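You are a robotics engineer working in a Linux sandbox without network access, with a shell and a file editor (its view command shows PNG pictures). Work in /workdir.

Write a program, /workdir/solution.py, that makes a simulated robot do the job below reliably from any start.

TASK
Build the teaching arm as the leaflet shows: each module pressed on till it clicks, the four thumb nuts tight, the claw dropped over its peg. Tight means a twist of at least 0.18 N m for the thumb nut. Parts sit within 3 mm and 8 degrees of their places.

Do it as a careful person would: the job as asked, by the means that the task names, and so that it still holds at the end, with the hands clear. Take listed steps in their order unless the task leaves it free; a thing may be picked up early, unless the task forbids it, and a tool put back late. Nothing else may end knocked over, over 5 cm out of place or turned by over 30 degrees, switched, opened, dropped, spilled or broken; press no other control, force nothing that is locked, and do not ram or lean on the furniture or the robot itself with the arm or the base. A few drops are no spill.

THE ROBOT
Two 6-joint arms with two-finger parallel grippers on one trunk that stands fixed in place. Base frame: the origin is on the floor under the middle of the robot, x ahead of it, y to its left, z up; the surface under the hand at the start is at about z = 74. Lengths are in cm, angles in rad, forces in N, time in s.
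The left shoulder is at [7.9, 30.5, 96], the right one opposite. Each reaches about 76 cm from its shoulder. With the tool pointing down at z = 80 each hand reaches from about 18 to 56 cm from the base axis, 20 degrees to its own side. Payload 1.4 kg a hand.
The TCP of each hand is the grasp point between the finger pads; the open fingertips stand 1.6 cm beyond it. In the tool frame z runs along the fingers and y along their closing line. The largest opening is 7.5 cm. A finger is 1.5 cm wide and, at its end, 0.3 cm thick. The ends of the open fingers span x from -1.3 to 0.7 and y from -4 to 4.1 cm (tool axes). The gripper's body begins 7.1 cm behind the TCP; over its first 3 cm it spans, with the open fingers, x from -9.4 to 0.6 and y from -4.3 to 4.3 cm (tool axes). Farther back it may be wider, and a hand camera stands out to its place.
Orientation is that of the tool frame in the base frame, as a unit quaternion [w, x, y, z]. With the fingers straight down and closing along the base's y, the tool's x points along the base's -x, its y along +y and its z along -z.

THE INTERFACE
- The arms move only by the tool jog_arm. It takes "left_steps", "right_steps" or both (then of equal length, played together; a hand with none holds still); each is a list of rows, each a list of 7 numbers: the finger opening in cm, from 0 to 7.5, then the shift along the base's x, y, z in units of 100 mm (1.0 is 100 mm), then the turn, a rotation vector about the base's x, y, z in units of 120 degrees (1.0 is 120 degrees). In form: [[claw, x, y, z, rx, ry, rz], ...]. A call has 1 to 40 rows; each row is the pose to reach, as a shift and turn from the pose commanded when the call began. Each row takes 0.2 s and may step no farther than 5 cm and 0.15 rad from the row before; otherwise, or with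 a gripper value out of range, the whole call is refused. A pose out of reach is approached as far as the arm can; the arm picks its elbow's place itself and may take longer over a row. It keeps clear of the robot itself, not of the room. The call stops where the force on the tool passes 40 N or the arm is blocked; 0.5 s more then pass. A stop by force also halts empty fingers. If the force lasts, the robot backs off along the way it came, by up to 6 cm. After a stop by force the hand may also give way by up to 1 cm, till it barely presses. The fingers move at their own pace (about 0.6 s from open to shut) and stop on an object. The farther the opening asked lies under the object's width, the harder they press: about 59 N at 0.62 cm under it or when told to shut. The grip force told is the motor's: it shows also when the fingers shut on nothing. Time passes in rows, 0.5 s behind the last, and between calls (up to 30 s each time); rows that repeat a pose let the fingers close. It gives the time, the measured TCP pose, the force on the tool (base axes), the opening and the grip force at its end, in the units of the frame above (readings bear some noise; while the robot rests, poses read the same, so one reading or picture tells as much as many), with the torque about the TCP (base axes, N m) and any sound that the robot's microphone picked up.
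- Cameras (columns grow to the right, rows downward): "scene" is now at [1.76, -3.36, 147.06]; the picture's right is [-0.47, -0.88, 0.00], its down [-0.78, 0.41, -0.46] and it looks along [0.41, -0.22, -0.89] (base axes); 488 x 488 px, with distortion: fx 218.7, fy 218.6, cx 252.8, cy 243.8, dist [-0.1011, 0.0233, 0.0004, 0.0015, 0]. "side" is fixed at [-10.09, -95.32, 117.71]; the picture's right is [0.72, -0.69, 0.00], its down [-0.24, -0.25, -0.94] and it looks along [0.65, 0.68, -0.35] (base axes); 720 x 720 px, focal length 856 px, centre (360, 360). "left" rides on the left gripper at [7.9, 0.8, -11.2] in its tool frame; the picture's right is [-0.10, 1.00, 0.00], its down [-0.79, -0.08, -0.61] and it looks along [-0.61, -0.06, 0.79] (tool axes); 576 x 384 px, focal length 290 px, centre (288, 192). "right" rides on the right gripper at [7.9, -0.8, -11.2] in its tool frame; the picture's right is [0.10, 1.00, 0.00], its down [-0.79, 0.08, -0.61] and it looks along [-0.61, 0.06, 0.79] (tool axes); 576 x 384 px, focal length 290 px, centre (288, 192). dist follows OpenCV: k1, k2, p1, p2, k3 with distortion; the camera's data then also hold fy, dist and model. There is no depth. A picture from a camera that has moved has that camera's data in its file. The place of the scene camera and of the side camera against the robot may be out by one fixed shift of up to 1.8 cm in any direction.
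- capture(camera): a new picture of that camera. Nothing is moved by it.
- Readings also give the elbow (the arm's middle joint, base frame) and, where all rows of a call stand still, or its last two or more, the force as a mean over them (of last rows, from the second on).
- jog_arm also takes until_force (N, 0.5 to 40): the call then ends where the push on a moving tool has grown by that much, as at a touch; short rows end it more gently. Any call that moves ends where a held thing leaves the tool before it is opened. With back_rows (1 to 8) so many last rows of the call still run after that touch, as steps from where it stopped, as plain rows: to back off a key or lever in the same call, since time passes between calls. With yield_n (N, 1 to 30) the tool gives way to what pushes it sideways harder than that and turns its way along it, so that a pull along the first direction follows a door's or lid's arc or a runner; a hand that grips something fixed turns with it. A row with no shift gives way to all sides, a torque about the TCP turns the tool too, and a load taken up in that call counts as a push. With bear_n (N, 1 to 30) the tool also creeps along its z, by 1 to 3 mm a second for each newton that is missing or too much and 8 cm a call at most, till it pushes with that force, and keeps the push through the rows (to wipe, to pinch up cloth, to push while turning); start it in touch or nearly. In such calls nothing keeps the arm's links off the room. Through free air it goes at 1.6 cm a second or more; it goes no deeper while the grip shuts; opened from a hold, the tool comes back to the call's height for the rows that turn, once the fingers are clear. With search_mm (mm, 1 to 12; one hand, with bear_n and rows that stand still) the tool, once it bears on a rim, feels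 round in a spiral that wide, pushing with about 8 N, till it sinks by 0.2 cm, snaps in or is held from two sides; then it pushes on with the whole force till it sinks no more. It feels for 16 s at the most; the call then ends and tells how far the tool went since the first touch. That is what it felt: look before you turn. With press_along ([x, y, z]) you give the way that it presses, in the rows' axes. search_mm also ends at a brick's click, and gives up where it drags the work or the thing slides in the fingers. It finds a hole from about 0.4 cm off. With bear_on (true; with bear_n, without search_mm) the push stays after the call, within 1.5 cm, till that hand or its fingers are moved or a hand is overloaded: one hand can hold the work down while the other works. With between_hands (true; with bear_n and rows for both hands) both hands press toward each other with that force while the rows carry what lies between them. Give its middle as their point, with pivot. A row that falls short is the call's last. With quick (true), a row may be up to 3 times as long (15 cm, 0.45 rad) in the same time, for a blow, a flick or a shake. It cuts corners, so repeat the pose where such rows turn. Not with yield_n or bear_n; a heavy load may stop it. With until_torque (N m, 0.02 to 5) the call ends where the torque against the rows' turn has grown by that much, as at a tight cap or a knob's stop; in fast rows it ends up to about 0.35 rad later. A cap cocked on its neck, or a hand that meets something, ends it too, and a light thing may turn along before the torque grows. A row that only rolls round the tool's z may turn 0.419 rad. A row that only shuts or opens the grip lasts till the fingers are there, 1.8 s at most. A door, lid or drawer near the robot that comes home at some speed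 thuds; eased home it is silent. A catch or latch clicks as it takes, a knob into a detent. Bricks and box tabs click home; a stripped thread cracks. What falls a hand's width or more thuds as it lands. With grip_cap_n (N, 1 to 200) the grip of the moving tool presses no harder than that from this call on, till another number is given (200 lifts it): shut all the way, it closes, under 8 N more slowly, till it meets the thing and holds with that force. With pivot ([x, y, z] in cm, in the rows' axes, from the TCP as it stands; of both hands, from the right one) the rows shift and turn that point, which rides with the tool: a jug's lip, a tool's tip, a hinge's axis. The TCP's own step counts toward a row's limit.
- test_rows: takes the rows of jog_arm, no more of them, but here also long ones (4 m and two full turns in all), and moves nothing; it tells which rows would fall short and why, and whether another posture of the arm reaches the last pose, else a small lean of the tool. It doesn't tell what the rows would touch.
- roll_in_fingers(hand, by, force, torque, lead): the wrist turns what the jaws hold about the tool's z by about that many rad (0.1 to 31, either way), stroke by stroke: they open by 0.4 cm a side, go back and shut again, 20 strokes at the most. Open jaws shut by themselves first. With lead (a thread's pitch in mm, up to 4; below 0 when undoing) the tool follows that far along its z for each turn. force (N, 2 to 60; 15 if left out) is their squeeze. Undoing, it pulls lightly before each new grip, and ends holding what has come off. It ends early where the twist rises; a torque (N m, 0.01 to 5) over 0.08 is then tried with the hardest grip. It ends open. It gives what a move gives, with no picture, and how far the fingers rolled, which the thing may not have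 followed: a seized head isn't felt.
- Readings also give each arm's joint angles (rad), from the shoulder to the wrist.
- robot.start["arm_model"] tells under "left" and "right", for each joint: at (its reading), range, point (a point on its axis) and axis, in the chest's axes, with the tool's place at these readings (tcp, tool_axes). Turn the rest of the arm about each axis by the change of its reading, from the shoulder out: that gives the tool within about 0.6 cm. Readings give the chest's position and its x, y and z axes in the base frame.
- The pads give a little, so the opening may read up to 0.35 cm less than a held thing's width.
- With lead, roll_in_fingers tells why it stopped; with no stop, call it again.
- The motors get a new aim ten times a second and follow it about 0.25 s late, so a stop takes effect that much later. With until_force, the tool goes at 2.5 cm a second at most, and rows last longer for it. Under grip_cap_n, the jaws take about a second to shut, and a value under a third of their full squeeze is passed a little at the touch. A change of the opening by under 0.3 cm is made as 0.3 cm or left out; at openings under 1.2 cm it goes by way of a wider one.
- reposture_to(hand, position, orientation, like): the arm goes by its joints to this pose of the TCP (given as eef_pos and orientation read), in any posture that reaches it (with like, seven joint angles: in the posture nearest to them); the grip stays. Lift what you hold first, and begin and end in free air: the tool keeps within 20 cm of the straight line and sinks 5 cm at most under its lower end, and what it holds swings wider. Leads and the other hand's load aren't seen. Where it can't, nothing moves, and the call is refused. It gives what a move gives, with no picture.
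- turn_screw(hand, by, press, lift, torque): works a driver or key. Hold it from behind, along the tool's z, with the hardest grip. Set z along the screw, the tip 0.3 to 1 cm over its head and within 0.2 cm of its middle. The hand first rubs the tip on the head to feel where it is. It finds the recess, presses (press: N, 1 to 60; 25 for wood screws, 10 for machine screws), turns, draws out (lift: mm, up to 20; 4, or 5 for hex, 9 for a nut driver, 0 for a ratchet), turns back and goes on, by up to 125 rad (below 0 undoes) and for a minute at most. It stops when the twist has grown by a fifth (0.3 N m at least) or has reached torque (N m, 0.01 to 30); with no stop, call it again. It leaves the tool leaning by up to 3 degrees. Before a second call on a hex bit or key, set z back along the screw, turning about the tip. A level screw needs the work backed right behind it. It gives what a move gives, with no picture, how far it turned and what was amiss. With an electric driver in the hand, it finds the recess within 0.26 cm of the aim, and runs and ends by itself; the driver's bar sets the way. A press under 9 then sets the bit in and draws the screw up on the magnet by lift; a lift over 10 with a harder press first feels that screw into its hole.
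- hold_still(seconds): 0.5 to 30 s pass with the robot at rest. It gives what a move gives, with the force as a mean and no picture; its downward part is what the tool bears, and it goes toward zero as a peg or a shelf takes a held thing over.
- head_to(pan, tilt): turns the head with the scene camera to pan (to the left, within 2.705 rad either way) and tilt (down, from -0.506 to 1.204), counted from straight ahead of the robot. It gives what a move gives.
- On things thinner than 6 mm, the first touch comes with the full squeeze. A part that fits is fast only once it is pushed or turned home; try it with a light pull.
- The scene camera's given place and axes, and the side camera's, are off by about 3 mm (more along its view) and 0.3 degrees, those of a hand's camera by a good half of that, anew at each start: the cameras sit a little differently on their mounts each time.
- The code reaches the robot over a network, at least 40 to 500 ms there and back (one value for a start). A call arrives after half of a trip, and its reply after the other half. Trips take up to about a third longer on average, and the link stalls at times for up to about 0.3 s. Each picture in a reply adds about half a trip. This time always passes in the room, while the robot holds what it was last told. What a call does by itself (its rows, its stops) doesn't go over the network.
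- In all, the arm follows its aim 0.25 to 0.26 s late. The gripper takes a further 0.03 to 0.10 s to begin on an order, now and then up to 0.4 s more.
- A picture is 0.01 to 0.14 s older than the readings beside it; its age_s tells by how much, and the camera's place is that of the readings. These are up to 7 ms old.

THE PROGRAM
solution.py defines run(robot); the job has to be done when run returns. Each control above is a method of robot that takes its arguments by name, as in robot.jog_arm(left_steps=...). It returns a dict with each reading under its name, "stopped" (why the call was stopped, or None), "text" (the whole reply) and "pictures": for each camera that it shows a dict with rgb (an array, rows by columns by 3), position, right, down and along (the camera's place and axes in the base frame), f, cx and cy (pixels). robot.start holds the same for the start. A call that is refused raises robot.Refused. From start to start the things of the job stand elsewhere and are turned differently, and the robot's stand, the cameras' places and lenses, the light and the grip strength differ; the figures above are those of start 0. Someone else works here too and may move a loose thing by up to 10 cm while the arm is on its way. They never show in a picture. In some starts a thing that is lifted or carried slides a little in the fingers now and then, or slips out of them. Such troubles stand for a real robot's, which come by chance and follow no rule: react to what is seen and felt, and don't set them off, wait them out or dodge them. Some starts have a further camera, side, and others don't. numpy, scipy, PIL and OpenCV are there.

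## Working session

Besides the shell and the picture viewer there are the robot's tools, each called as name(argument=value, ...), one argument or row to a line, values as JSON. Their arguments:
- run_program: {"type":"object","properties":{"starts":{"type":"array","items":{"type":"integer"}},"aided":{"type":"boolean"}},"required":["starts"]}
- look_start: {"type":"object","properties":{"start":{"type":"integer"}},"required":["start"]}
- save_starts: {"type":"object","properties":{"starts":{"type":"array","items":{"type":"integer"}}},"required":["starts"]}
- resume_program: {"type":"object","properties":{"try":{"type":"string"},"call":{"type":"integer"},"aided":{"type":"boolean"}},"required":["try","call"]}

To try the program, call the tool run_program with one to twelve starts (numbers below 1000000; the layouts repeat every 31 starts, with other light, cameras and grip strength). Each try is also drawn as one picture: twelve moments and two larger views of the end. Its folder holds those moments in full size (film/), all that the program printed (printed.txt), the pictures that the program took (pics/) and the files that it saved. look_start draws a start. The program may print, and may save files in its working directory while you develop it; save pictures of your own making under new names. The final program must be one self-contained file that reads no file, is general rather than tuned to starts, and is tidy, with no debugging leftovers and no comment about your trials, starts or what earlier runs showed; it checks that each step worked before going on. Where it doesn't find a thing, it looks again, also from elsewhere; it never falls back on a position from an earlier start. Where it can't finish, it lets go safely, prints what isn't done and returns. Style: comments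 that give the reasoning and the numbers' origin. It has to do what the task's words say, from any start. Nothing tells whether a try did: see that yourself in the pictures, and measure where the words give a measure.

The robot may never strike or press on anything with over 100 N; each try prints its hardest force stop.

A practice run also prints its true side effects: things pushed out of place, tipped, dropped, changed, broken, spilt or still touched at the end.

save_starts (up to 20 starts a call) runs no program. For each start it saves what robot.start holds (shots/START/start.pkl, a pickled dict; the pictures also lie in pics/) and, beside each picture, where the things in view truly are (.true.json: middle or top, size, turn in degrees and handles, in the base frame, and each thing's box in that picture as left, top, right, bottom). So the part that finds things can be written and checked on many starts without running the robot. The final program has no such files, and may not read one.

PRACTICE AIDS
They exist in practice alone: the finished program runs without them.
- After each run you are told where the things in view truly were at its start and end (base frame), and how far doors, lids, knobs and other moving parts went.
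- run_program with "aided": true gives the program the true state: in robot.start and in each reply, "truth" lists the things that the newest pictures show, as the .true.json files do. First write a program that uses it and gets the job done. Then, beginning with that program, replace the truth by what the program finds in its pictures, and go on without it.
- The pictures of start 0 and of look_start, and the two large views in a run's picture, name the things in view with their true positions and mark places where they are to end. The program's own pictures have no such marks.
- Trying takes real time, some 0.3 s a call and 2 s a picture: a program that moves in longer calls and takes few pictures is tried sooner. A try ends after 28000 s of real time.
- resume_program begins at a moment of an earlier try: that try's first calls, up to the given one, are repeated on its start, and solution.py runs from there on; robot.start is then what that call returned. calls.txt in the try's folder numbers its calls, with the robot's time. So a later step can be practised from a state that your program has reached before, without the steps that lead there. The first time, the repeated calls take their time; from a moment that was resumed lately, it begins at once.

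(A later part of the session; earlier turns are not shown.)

```bash
cd /workdir; mkdir -p dev; cat > dev/kin.py <<'EOF'
import numpy as np, pickle, time
from scipy.spatial.transform import Rotation as Rot
J=[0,1,3,4,5,6]
def rv(v): return Rot.from_rotvec(v).as_matrix()
def logR(R): return Rot.from_matrix(R).as_rotvec()
def Rz(a): return rv([0,0,a])
def quatR(q): return Rot.from_quat([q[1],q[2],q[3],q[0]]).as_matrix()
DOWN=np.diag([-1.,1,-1])
def toolR(yaw,tilt=0,side=0):
    # yaw: heading of the camera; tilt>0 fingers point outward
    return Rz(yaw)@rv([side,0,0])@rv([0,-tilt,0])@DOWN
class Kin:
    def __init__(s,start,hand):
        m=start['arm_model'][hand]
        s.q0=np.array(m['at'])[J]; s.rng=np.array(m['range'])[J]
        s.P=np.array(m['point'])[J]+[0,0,96.]; s.A=np.array(m['axis'])[J]; s.A/=np.linalg.norm(s.A,axis=1)[:,None]
        s.p0=np.array(m['tcp'])+[0,0,96.]; U,_,V=np.linalg.svd(np.array(m['tool_axes']).T); s.R0=U@V
    def fk(s,q,jac=False):
        R=np.eye(3); t=np.zeros(3); ax=[];pt=[]
        for i in range(6):
            ax.append(R@s.A[i]); pt.append(R@s.P[i]+t)
            Ri=rv(s.A[i]*(q[i]-s.q0[i])); t=t+R@(s.P[i]-Ri@s.P[i]); R=R@Ri
        p=R@s.p0+t; Rt=R@s.R0
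        if not jac: return p,Rt
        ax=np.array(ax);pt=np.array(pt)
        return p,Rt,np.vstack([np.cross(ax,p-pt).T,ax.T]),ax,pt
    def ik(s,p,R,q=None):
        q=np.array(s.q0 if q is None else q,float)
        for it in range(60):
            pc,Rc,Jm,_,_=s.fk(q,True)
            e=np.r_[p-pc,20*logR(R@Rc.T)]; Jm=Jm*np.r_[1,1,1,20,20,20][:,None]
            if np.abs(e).max()<1e-3: break
            dq=np.linalg.solve(Jm.T@Jm+0.5*np.eye(6),Jm.T@e); dq*=min(1,0.3/np.abs(dq).max())
            q=np.clip(q+dq,s.rng[:,0],s.rng[:,1])
        return q,np.linalg.norm(e)
class Rig:
    def __init__(s,robot):
        s.r=robot; s.last=dict(robot.start); s.kin={h:Kin(robot.start,h) for h in('left','right')}; s.grip={'left':7.5,'right':7.5}; s.log=[]; s.pics=[]
    def upd(s,r,tag=''):
        s.last.update(r); s.log.append((tag,{k:v for k,v in r.items() if k not in('pictures','text','truth')})); return r
    def pose(s,h): return np.array(s.last[h+'_eef_pos']),quatR(s.last[h+'_orientation'])
    def q(s,h): return np.array(s.last[h+'_joint angles'])[J]
    def rel(s,h,dp,dr=(0,0,0),step=3.0,rstep=0.12,hold=0,**kw):
        dp=np.array(dp,float);dr=np.array(dr,float)
        n=int(max(1,np.ceil(np.linalg.norm(dp)/step),np.ceil(np.linalg.norm(dr)/rstep)))
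        rows=[[s.grip[h],*(dp*min(i,n)/n/10),*(dr*min(i,n)/n/np.radians(120))] for i in range(1,n+1+hold)]
        rows=[[float(x) for x in r] for r in rows]
        return s.upd(s.r.jog_arm(**{h+'_steps':rows},**kw),('rel',h,dp,dr))
    def goto(s,h,p,R,**kw):
        p0,R0=s.pose(h); return s.rel(h,np.array(p)-p0,logR(R@R0.T),**kw)
    def shot(s,h,tag=''):
        r=s.r.capture(camera=h); pic=dict(r['pictures'][h]); pic['tag']=tag; pic['hand']=h; pic['truth']=r.get('truth')
        pic['read']={k:v for k,v in s.last.items() if k not in('pictures','text','truth','arm_model')}
        s.pics.append(pic); return pic
    def save(s):
        pickle.dump({'pics':s.pics,'log':s.log,'start':dict(s.r.start)},open('data.pkl','wb'))
def backproj(pic,u,v,z):
    import cv2
    K=np.array([[pic['f'],0,pic['cx']],[0,pic.get('fy',pic['f']),pic['cy']],[0,0,1]])
    x,y=cv2.undistortPoints(np.array([[[u,v]]],float),K,np.array(pic.get('dist',[0,0,0,0,0]),float))[0,0]
    d=np.array(pic['along'])+x*np.array(pic['right'])+y*np.array(pic['down']); o=np.array(pic['position'])
    return o+d*(z-o[2])/d[2]
EOF
python3 -c "
import sys; sys.path.insert(0,'dev')
from kin import *
np.set_printoptions(precision=2,suppress=True,linewidth=200)
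st=pickle.load(open('shots/0/start.pkl','rb'))
k=Kin(st,'right')
print(k.fk(np.array([-0.065, 0.443, 1.243, 1.442, 1.566, -0.084])))
for h in ('left','right'):
  k=Kin(st,h); p,R,Jm,ax,pt=k.fk(np.zeros(6),True); print(p,R,ax,pt,sep='\n')
sd=st['pictures']['side']
for n,(u,v,z) in dict(fore=(510,445,76),sh=(518,465,77.5),up=(562,472,80.5),elb=(232,330,77),cam=(258,312,76),lf0=(372,365,74),lf1=(636,468,74)).items(): print(n,backproj(sd,u,v,z))
k=Kin(st,'right')
for z in (75,80,85,90,95,100,105,110):
  o=[]
  for tilt in (0,10,20,30,40,50,60):
    rs=[r for r in range(20,80) if k.ik(np.array([6+r,-30,z]),toolR(0,np.radians(tilt)))[1]<0.05]
    o.append((min(rs),max(rs)) if rs else None)
  print(z,o)
"
```

```text
(array([ 40.19, -32.51,  98.9 ]), array([[-1.  , -0.02,  0.01],
       [-0.02,  1.  ,  0.  ],
       [-0.01,  0.  , -1.  ]]))
[  6.4   13.37 154.3 ]
[[ 1. -0. -0.]
 [-0. -0. -1.]
 [ 0.  1. -0.]]
[[ 0.  0. -1.]
 [ 0.  1.  0.]
 [ 0.  1.  0.]
 [ 0.  1.  0.]
 [-1.  0. -0.]
 [ 0.  1.  0.]]
[[  6.    30.    91.91]
 [  8.    30.    96.  ]
 [  8.    30.   122.4 ]
 [  2.    30.   146.9 ]
 [ -1.95  30.   154.3 ]
 [  2.    26.47 154.3 ]]
[  6.4  -13.37 154.28]
[[ 1. -0. -0.]
 [ 0. -0.  1.]
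 [-0. -1. -0.]]
[[ 0.  0.  1.]
 [-0.  1.  0.]
 [-0.  1. -0.]
 [-0.  1.  0.]
 [ 1.  0. -0.]
 [-0.  1. -0.]]
[[  6.   -30.    91.91]
 [  8.   -30.    96.  ]
 [  8.   -29.99 122.4 ]
 [  2.   -30.   146.89]
 [ -1.95 -30.   154.29]
 [  2.   -26.47 154.29]]
fore [ 61.39 -44.65  76.  ]
sh [ 55.65 -49.87  77.5 ]
up [ 52.54 -56.94  80.5 ]
elb [61.42  7.67 77.  ]
cam [71.96 15.07 76.  ]
lf0 [ 71.81 -12.17  74.  ]
lf1 [ 70.17 -55.32  74.  ]
75 [(20, 49), (20, 53), (20, 57), (20, 61), (23, 65), (26, 69), (33, 72)]
80 [(20, 48), (20, 52), (20, 57), (20, 61), (21, 65), (26, 69), (30, 72)]
85 [(20, 47), (20, 51), (20, 56), (20, 60), (20, 64), (21, 68), (28, 72)]
90 [(20, 45), (20, 50), (20, 54), (20, 59), (20, 63), (20, 67), (20, 71)]
95 [(20, 41), (20, 47), (20, 52), (20, 56), (20, 61), (20, 66), (20, 70)]
100 [(20, 35), (20, 43), (20, 49), (20, 54), (20, 59), (20, 63), (20, 68)]
105 [None, (20, 36), (20, 44), (20, 50), (20, 56), (20, 61), (20, 65)]
110 [None, None, (20, 36), (20, 46), (20, 51), (20, 57), (20, 62)]
```

```bash
cd /workdir; cat > solution.py <<'EOF'
import sys; sys.path.insert(0,'/workdir/dev')
from kin import *
D=np.radians
def run(robot):
    g=Rig(robot)
    def view(h,target,yaw,tilt,back,tag,safe=88):
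        R=toolR(D(yaw),D(tilt))
        # put target on a ray through picture row ~110, at distance back from the camera
        cam=np.array([7.9,0.8 if h=='left' else -0.8,-11.2]); al=np.array([-0.61,-0.06 if h=='left' else 0.06,0.79]); dn=np.array([-0.79,-0.08 if h=='left' else 0.08,-0.61])
        d=al-0.25*dn; d/=np.linalg.norm(d)
        p=np.array(target)-R@(cam+d*back)
        q,e=g.kin[h].ik(p,R,g.q(h))
        if e>0.1 or p[2]<83: print('skip',tag,yaw,tilt,p.round(1),round(e,1)); return
        g.goto(h,p,R,hold=2)
        g.shot(h,tag)
    g.goto('left',[30,45,100],toolR(0,0.2))
    B=[47.9,-25.8,76]
    for yaw,tilt,back in[(0,0,30),(0,0,24),(0,20,28),(45,0,26),(90,0,26),(-45,0,26),(-90,0,26),(-30,-15,26),(0,-20,24)]:
        view('right',B,yaw,tilt,back,'base')
    for n,t in dict(servo=(36.7,-22.4,77),batt=(45.4,-44.8,75),board=(39.5,-56.1,75.5),radio=(49.6,-68.2,75),mid=(54,-53,77),fore=(61,-45,75),claw=(62,-56.5,75),disc=(60.8,-33.8,75)).items():
        for yaw,tilt in[(-90,10),(-40,20),(10,20)]:
            for back in (20,22,24,26,28,30):
                n0=len(g.pics); view('right',t,yaw,tilt,back,n)
                if len(g.pics)>n0: break
    for y in(-25,-35,-45):
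        g.goto('right',[60,y,97],toolR(0,D(45))); g.shot('right','leaf')
    g.goto('right',[30,-45,100],toolR(0,0.2))
    for n,t in dict(tray=(43,7,76),deck=(61.6,-2.5,76),elb=(61.4,7.7,76),cam=(72,15,75)).items():
        for yaw,tilt in[(-70,25),(-30,0),(-20,35),(20,30)]:
            for back in (20,22,24,26,28,30):
                n0=len(g.pics); view('left',t,yaw,tilt,back,n)
                if len(g.pics)>n0: break
    g.shot('side','side')
    g.save()
    for i,p in enumerate(g.pics): print(i,p['tag'],p['position'])
EOF
```

```text
(no output)
```

run_program(
  starts=[0],
)

```text
start 0: the program ran to its end; ended at 108 s after 77 calls; force stops 0; side effects: none; picture: runs/004_start0/film.png
truly, at the start (base frame, cm): arm base middle [47.9, -25.8, 77.2], turned -97.0 degrees; battery pack middle [45.4, -44.8, 74.9], turned -82.0 degrees; spacer middle [45.3, 14.5, 76.7], turned -83.0 degrees; spacer middle [45.9, 9.5, 76.7], turned -83.0 degrees; spacer middle [46.6, 4.6, 76.7], turned -83.0 degrees; spacer middle [47.2, -0.4, 76.7], turned -83.0 degrees; deck plate middle [61.6, -2.5, 75.7], turned -96.0 degrees; claw middle [61.9, -56.5, 75.1], turned -112.0 degrees; control board middle [39.5, -56.1, 75.2], turned -87.0 degrees; radio module middle [49.6, -68.2, 75.0], turned -79.0 degrees; base servo middle [36.7, -22.4, 76.6], turned -101.0 degrees; thumb nut middle [39.8, 13.8, 75.4], turned -83.0 degrees; thumb nut middle [40.4, 8.9, 75.4], turned -83.0 degrees; thumb nut middle [41.0, 3.9, 75.4], turned -83.0 degrees; thumb nut middle [41.6, -1.1, 75.4], turned -83.0 degrees; turret disc middle [60.8, -33.8, 75.1], turned -111.0 degrees
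truly, at the end (base frame, cm): arm base middle [47.9, -25.8, 77.2], turned -97.0 degrees; battery pack middle [45.4, -44.8, 74.9], turned -82.0 degrees; spacer middle [45.3, 14.5, 76.7], turned -83.0 degrees; spacer middle [45.9, 9.5, 76.7], turned -83.0 degrees; spacer middle [46.6, 4.6, 76.7], turned -83.0 degrees; spacer middle [47.2, -0.4, 76.7], turned -83.0 degrees; deck plate middle [61.6, -2.5, 75.7], turned -96.0 degrees; claw middle [61.9, -56.5, 75.1], turned -112.0 degrees; control board middle [39.5, -56.1, 75.2], turned -87.0 degrees; radio module middle [49.6, -68.2, 75.0], turned -79.0 degrees; base servo middle [36.7, -22.4, 76.6], turned -101.0 degrees; thumb nut middle [39.8, 13.8, 75.4], turned -83.0 degrees; thumb nut middle [40.4, 8.9, 75.4], turned -83.0 degrees; thumb nut middle [41.0, 3.9, 75.4], turned -83.0 degrees; thumb nut middle [41.6, -1.1, 75.4], turned -83.0 degrees; turret disc middle [60.8, -33.8, 75.1], turned -111.0 degrees
 3.7
skip deck 20 30 [56.6 -4.2 83.3] 3.1
skip deck 20 30 [55.1 -4.7 84.5] 2.7
skip deck 20 30 [53.6 -5.2 85.7] 2.4
skip deck 20 30 [52.  -5.7 86.8] 2.1
skip deck 20 30 [50.5 -6.2 88. ] 1.8
skip elb -70 25 [60.3 10.6 82.4] 1.0
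skip elb -70 25 [59.9 12.  83.7] 0.7
skip elb -70 25 [59.4 13.5 85. ] 0.2
skip elb -30 0 [61.3  7.7 83.1] 9.5
skip elb -30 0 [60.6  8.2 84.9] 9.0
skip elb -30 0 [60.   8.7 86.8] 8.2
skip elb -30 0 [59.3  9.1 88.6] 7.5
skip elb -30 0 [58.7  9.6 90.4] 7.0
skip elb -30 0 [58.  10.1 92.3] 6.8
skip elb -20 35 [57.5  9.1 81.8] 0.0
skip elb -20 35 [55.9  9.8 82.8] 0.0
skip elb 20 30 [58.   6.4 82.1] 0.0
skip cam -70 25 [70.9 17.9 81.4] 8.2
skip cam -70 25 [70.5 19.3 82.7] 8.0
skip cam -70 25 [70.  20.8 84. ] 7.6
skip cam -70 25 [69.6 22.2 85.4] 7.0
skip cam -70 25 [69.2 23.7 86.7] 7.5
skip cam -70 25 [68.7 25.1 88. ] 7.2
skip cam -30 0 [71.9 15.  82.1] 13.0
skip cam -30 0 [71.2 15.5 83.9] 12.8
skip cam -30 0 [70.6 16.  85.8] 12.5
skip cam -30 0 [69.9 16.4 87.6] 12.3
skip cam -30 0 [69.3 16.9 89.4] 12.2
skip cam -30 0 [68.6 17.4 91.3] 12.1
skip cam -20 35 [68.1 16.4 80.8] 0.2
skip cam -20 35 [66.5 17.1 81.8] 0.0
skip cam -20 35 [64.9 17.7 82.8] 0.0
skip cam 20 30 [68.6 13.7 81.1] 3.8
skip cam 20 30 [67.  13.3 82.3] 3.3
skip cam 20 30 [65.5 12.8 83.5] 2.3
skip cam 20 30 [64.  12.3 84.7] 1.5
skip cam 20 30 [62.4 11.8 85.8] 0.9
0 base [ 35.65 -27.03 103.58]
1 base [ 38.28 -26.62  98.1 ]
2 base [ 28.63 -26.92  96.26]
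3 base [ 41.06 -33.93  99.78]
4 base [ 48.75 -36.24  99.63]
5 base [ 39.86 -19.26 100.06]
6 base [ 46.98 -15.37  99.84]
7 servo [ 35.84 -11.39  93.74]
8 servo [ 25.78 -14.08  91.49]
9 servo [ 23.21 -25.61  91.61]
10 batt [ 44.43 -32.37  93.33]
11 batt [ 33.18 -35.52  90.84]
12 batt [ 30.83 -48.35  91.1 ]
13 board [ 38.08 -43.97  93.96]
14 board [ 27.21 -46.69  91.38]
15 board [ 24.89 -59.57  91.58]
16 radio [ 37.17 -59.48  90.9 ]
17 mid [ 42.78 -44.42  91.23]
18 mid [ 40.33 -56.17  91.88]
19 fore [ 48.68 -36.11  91.05]
20 fore [ 45.85 -48.28  90.99]
21 claw [ 47.45 -45.84  93.8 ]
22 disc [ 48.22 -24.74  90.89]
23 disc [ 45.74 -36.92  90.7 ]
24 leaf [ 46.47 -26.07  99.39]
25 leaf [ 46.49 -35.56  99.65]
26 leaf [ 46.65 -45.85  99.34]
27 tray [37.83 23.04 90.51]
28 tray [36.58 11.81 94.37]
29 tray [23.66 15.06 88.53]
30 tray [26.04  1.54 89.07]
31 deck [42.61  5.22 88.52]
32 elb [55.43 26.48 93.24]
33 elb [42.04 15.79 88.4 ]
34 elb [44.56  2.28 89.31]
35 cam [50.99 23.57 88.73]
36 cam [48.92  7.91 92.52]
37 side [-10.09 -95.32 117.71]
```

```bash
cd /workdir; cat > dev/vw.py <<'EOF'
import pickle, numpy as np, cv2
def load(run): return pickle.load(open(f'/workdir/runs/{run}/data.pkl','rb'))
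def sheet(ims,cols,path='/workdir/v/a.png',labels=None):
    h=max(i.shape[0] for i in ims); w=max(i.shape[1] for i in ims); rows=(len(ims)+cols-1)//cols
    W=np.zeros((rows*h,cols*w,3),np.uint8)
    for k,i in enumerate(ims):
        y,x=(k//cols)*h,(k%cols)*w; W[y:y+i.shape[0],x:x+i.shape[1]]=i
        if labels is not None: cv2.putText(W,str(labels[k]),(x+4,y+16),0,0.55,(255,255,0),1,cv2.LINE_AA)
    cv2.imwrite(path,W[...,::-1])
def up(im,box,k,flip=False):
    x0,y0,x1,y1=box; o=cv2.resize(np.ascontiguousarray(im[y0:y1,x0:x1]),None,fx=k,fy=k,interpolation=cv2.INTER_CUBIC)
    return o[::-1,::-1].copy() if flip else o
EOF
python3 -c "
import sys; sys.path.insert(0,'dev')
from vw import *
P=load('004_start0')['pics']
sheet([up(P[i]['rgb'],(120,20,460,290),2.8,True) for i in (25,)],1,'v/a.png')
idx=[1,2,3,4,8,13,17,19,21,28,31,33]
sheet([P[i]['rgb'][:300] for i in idx],3,'v/b.png',idx)
"
```

```text
(no output)
```

View /workdir/v/a.png

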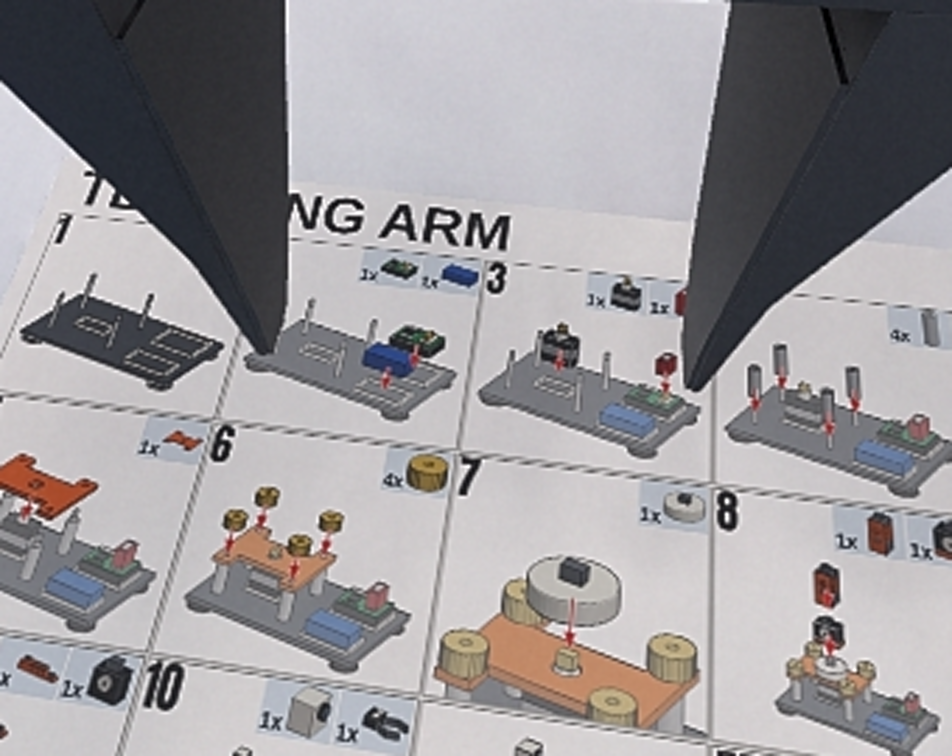

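View /workdir/v/b.png

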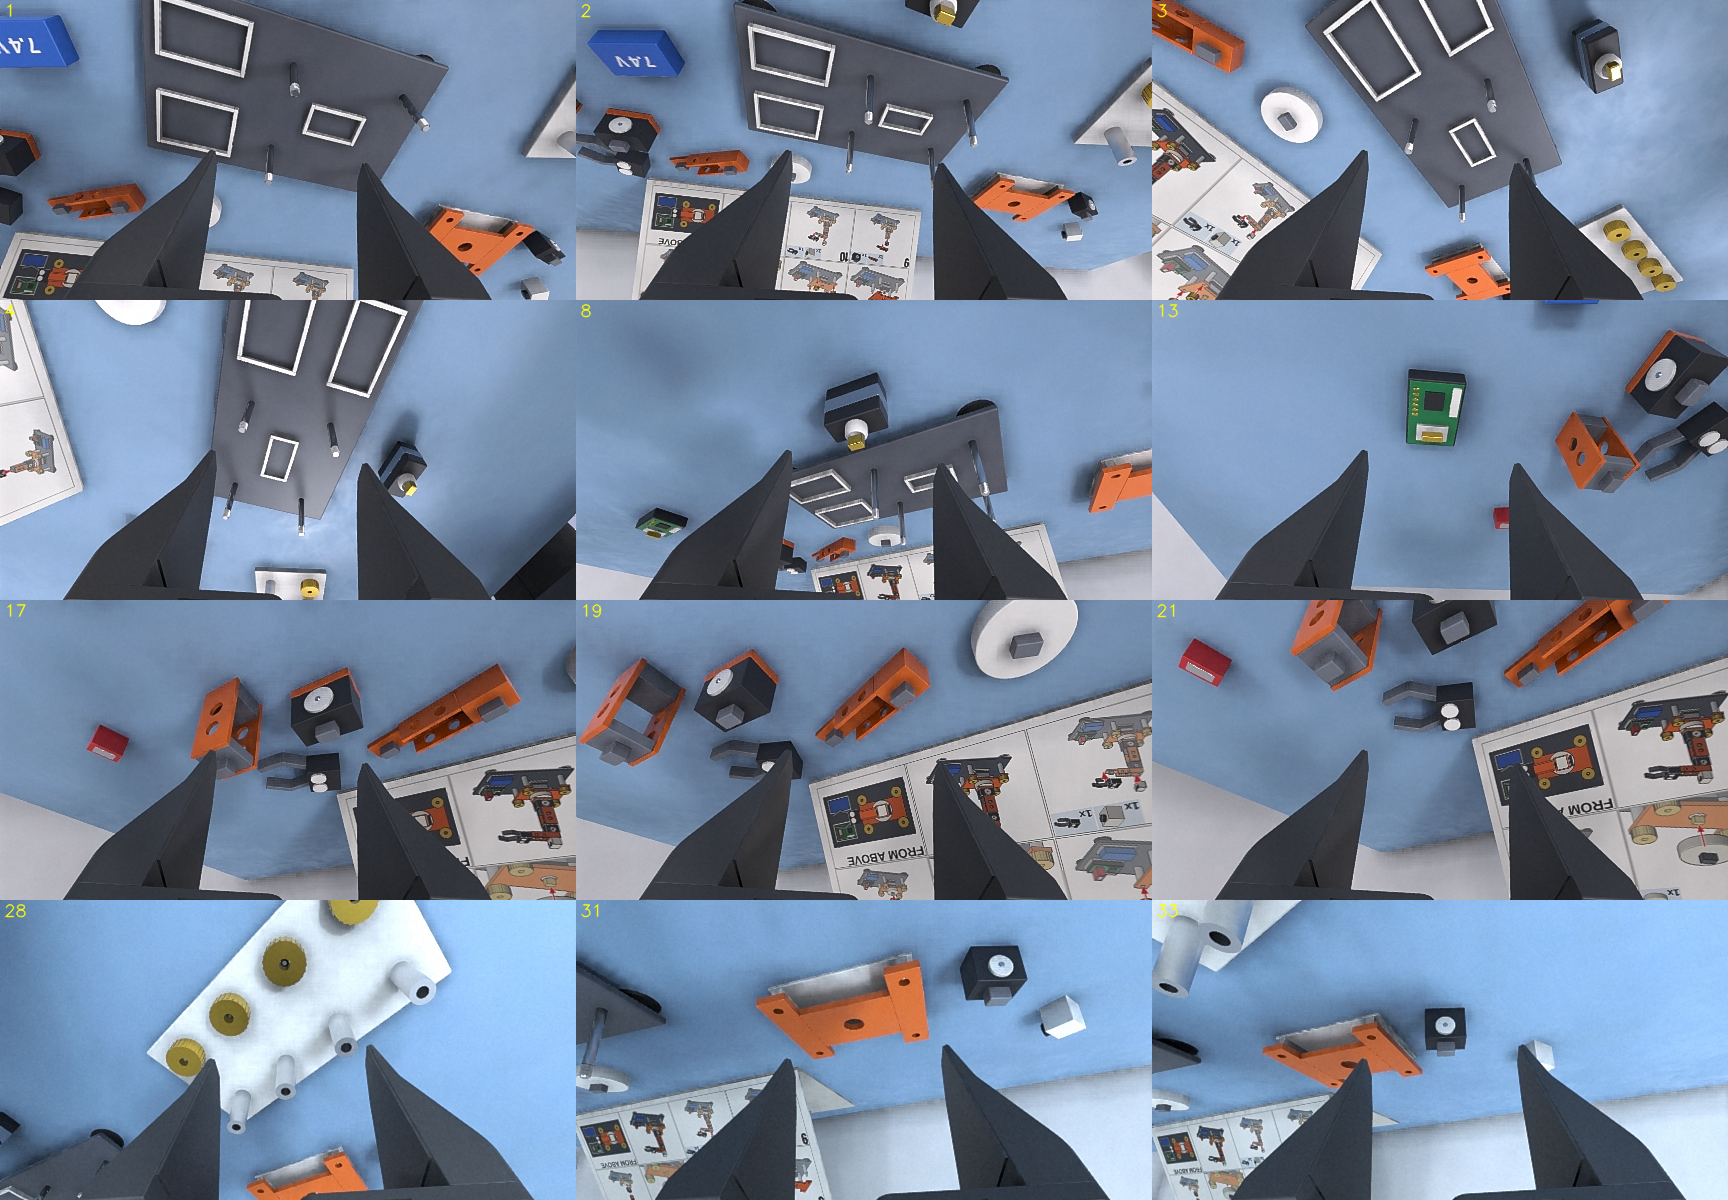

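```bash
cd /workdir; python3 -c "
import sys; sys.path.insert(0,'dev')
from vw import *
P=load('004_start0')['pics']
sheet([up(P[17]['rgb'],(426,140,576,290),5,True),up(P[21]['rgb'],(320,90,576,220),4,True),up(P[3]['rgb'],(0,100,160,270),4.5,True),up(P[19]['rgb'],(230,110,576,290),3,True)],2,'v/a.png')
sheet([up(P[17]['rgb'],(180,55,370,205),5,True),up(P[17]['rgb'],(355,40,545,190),5,True),up(P[19]['rgb'],(0,35,230,190),4.2,True),up(P[21]['rgb'],(130,0,360,150),4.2,True)],2,'v/b.png')
"
```

```text
(no output)
```

View /workdir/v/a.png

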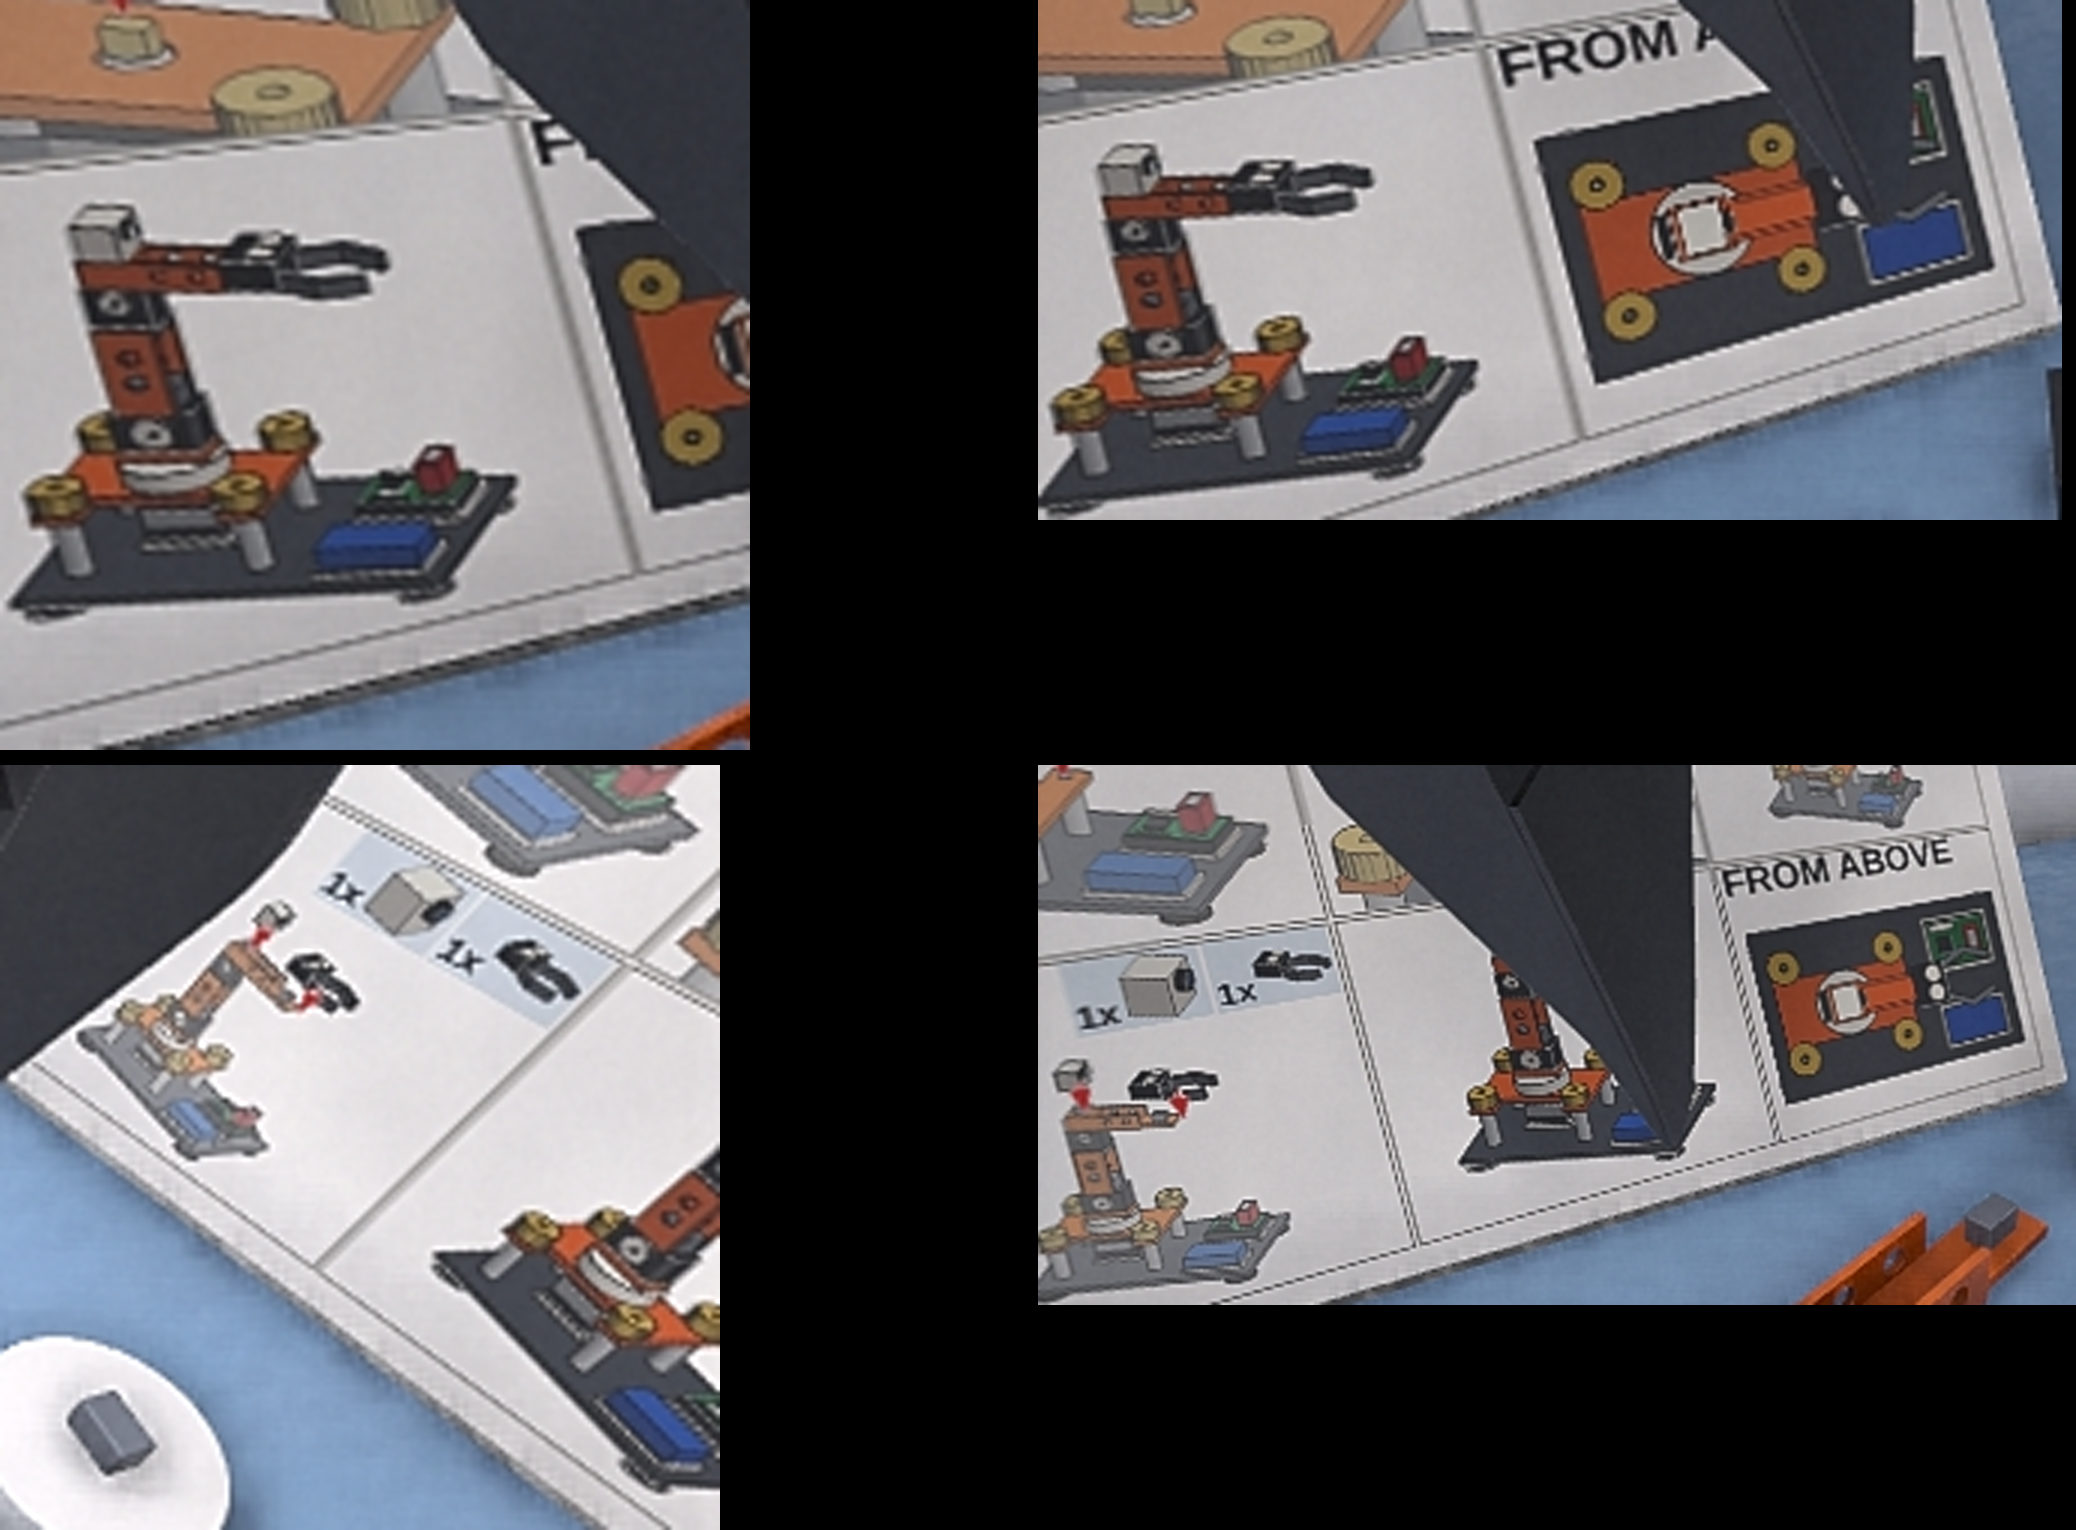

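View /workdir/v/b.png

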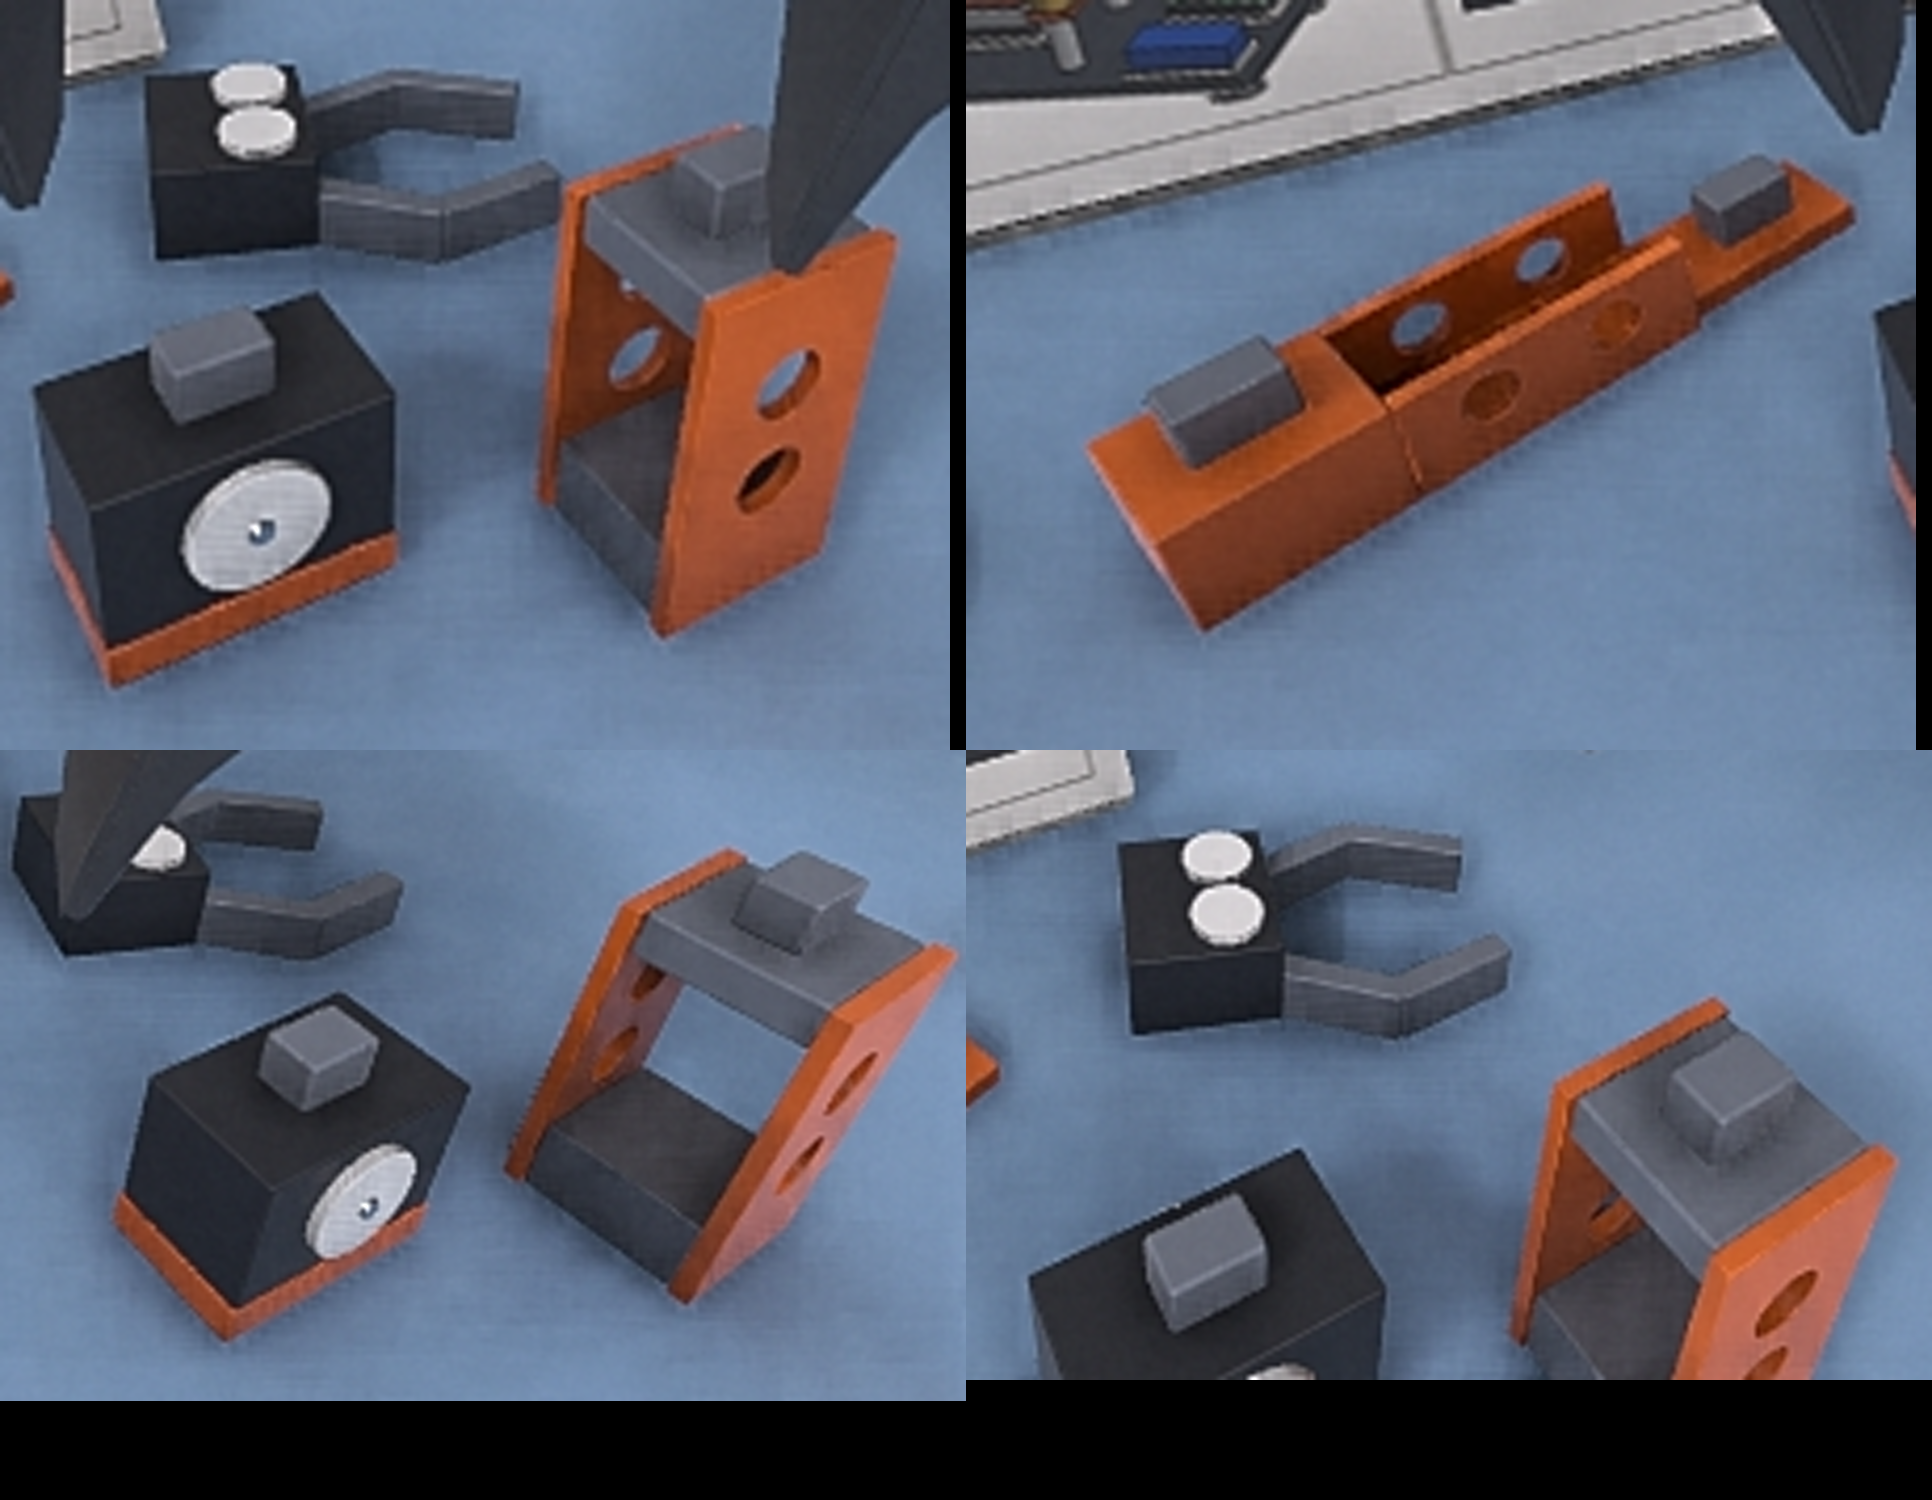

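```bash
cd /workdir; python3 -c "
import sys; sys.path.insert(0,'dev')
from vw import *
P=load('004_start0')['pics']
sheet([up(P[13]['rgb'],(235,55,335,155),5,True),up(P[8]['rgb'],(230,60,330,160),5,True),up(P[21]['rgb'],(5,15,105,115),5,True),up(P[31]['rgb'],(375,35,520,145),4,True),up(P[28]['rgb'],(230,25,330,125),5,True),up(P[33]['rgb'],(0,0,130,110),4.4,True)],3,'v/a.png')
sheet([up(P[31]['rgb'],(170,45,370,165),4.5,True),up(P[1]['rgb'],(250,45,460,205),4,True)],2,'v/b.png')
import json,glob
for s in range(0,31,3):
  print([ (lambda d:(d['f'],d.get('dist'),d['cx'],d['cy']))(json.load(open(f'shots/{s}/pics/000_{c}.json'))) for c in('left','right','scene')], json.load(open(f'shots/{s}/pics/000_scene.json'))['position'], json.load(open(f'shots/{s}/pics/000_side.json'))['position'])
"
```

```text
[(289.8, None, 288.0, 192.0), (289.8, None, 288.0, 192.0), (218.7, [-0.1011, 0.0233, 0.0004, 0.0015, 0], 252.8, 243.8)] [1.76, -3.36, 147.06] [-10.09, -95.32, 117.71]
[(289.8, None, 288.0, 192.0), (289.8, None, 288.0, 192.0), (222.7, [-0.1011, 0.0233, 0.0004, 0.0015, 0], 252.8, 243.8)] [2.0, 0.22, 146.59] [66.84, 84.22, 130.31]
[(289.8, None, 288.0, 192.0), (289.8, None, 288.0, 192.0), (249.8, [-0.1011, 0.0233, 0.0004, 0.0015, 0], 252.8, 243.8)] [3.98, 0.4, 148.49] [35.86, 95.62, 111.92]
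[(289.8, None, 288.0, 192.0), (289.8, None, 288.0, 192.0), (293.3, [-0.1011, 0.0233, 0.0004, 0.0015, 0], 252.8, 243.8)] [3.44, -0.31, 147.86] [72.53, 83.56, 129.13]
[(289.8, None, 288.0, 192.0), (289.8, None, 288.0, 192.0), (221.9, [-0.1011, 0.0233, 0.0004, 0.0015, 0], 252.8, 243.8)] [3.96, -0.34, 148.47] [-40.2, 88.93, 132.62]
[(289.8, None, 288.0, 192.0), (289.8, None, 288.0, 192.0), (282.4, [-0.1011, 0.0233, 0.0004, 0.0015, 0], 252.8, 243.8)] [3.06, -0.0, 147.49] [-1.37, 75.5, 120.3]
[(289.8, None, 288.0, 192.0), (289.8, None, 288.0, 192.0), (245.7, [-0.1011, 0.0233, 0.0004, 0.0015, 0], 252.8, 243.8)] [3.3, 0.46, 147.74] [4.2, 117.67, 119.2]
[(289.8, None, 288.0, 192.0), (289.8, None, 288.0, 192.0), (230.0, [-0.1011, 0.0233, 0.0004, 0.0015, 0], 252.8, 243.8)] [1.78, -0.35, 146.45] [-10.03, 160.07, 120.25]
[(289.8, None, 288.0, 192.0), (289.8, None, 288.0, 192.0), (229.9, [-0.1011, 0.0233, 0.0004, 0.0015, 0], 252.8, 243.8)] [3.23, 0.11, 147.65] [37.47, 94.52, 113.37]
[(289.8, None, 288.0, 192.0), (289.8, None, 288.0, 192.0), (232.2, [-0.1011, 0.0233, 0.0004, 0.0015, 0], 252.8, 243.8)] [3.47, 0.81, 147.94] [-18.31, 116.81, 112.12]
[(289.8, None, 288.0, 192.0), (289.8, None, 288.0, 192.0), (225.0, [-0.1011, 0.0233, 0.0004, 0.0015, 0], 252.8, 243.8)] [4.03, -0.15, 148.54] [28.11, 91.61, 115.03]
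```

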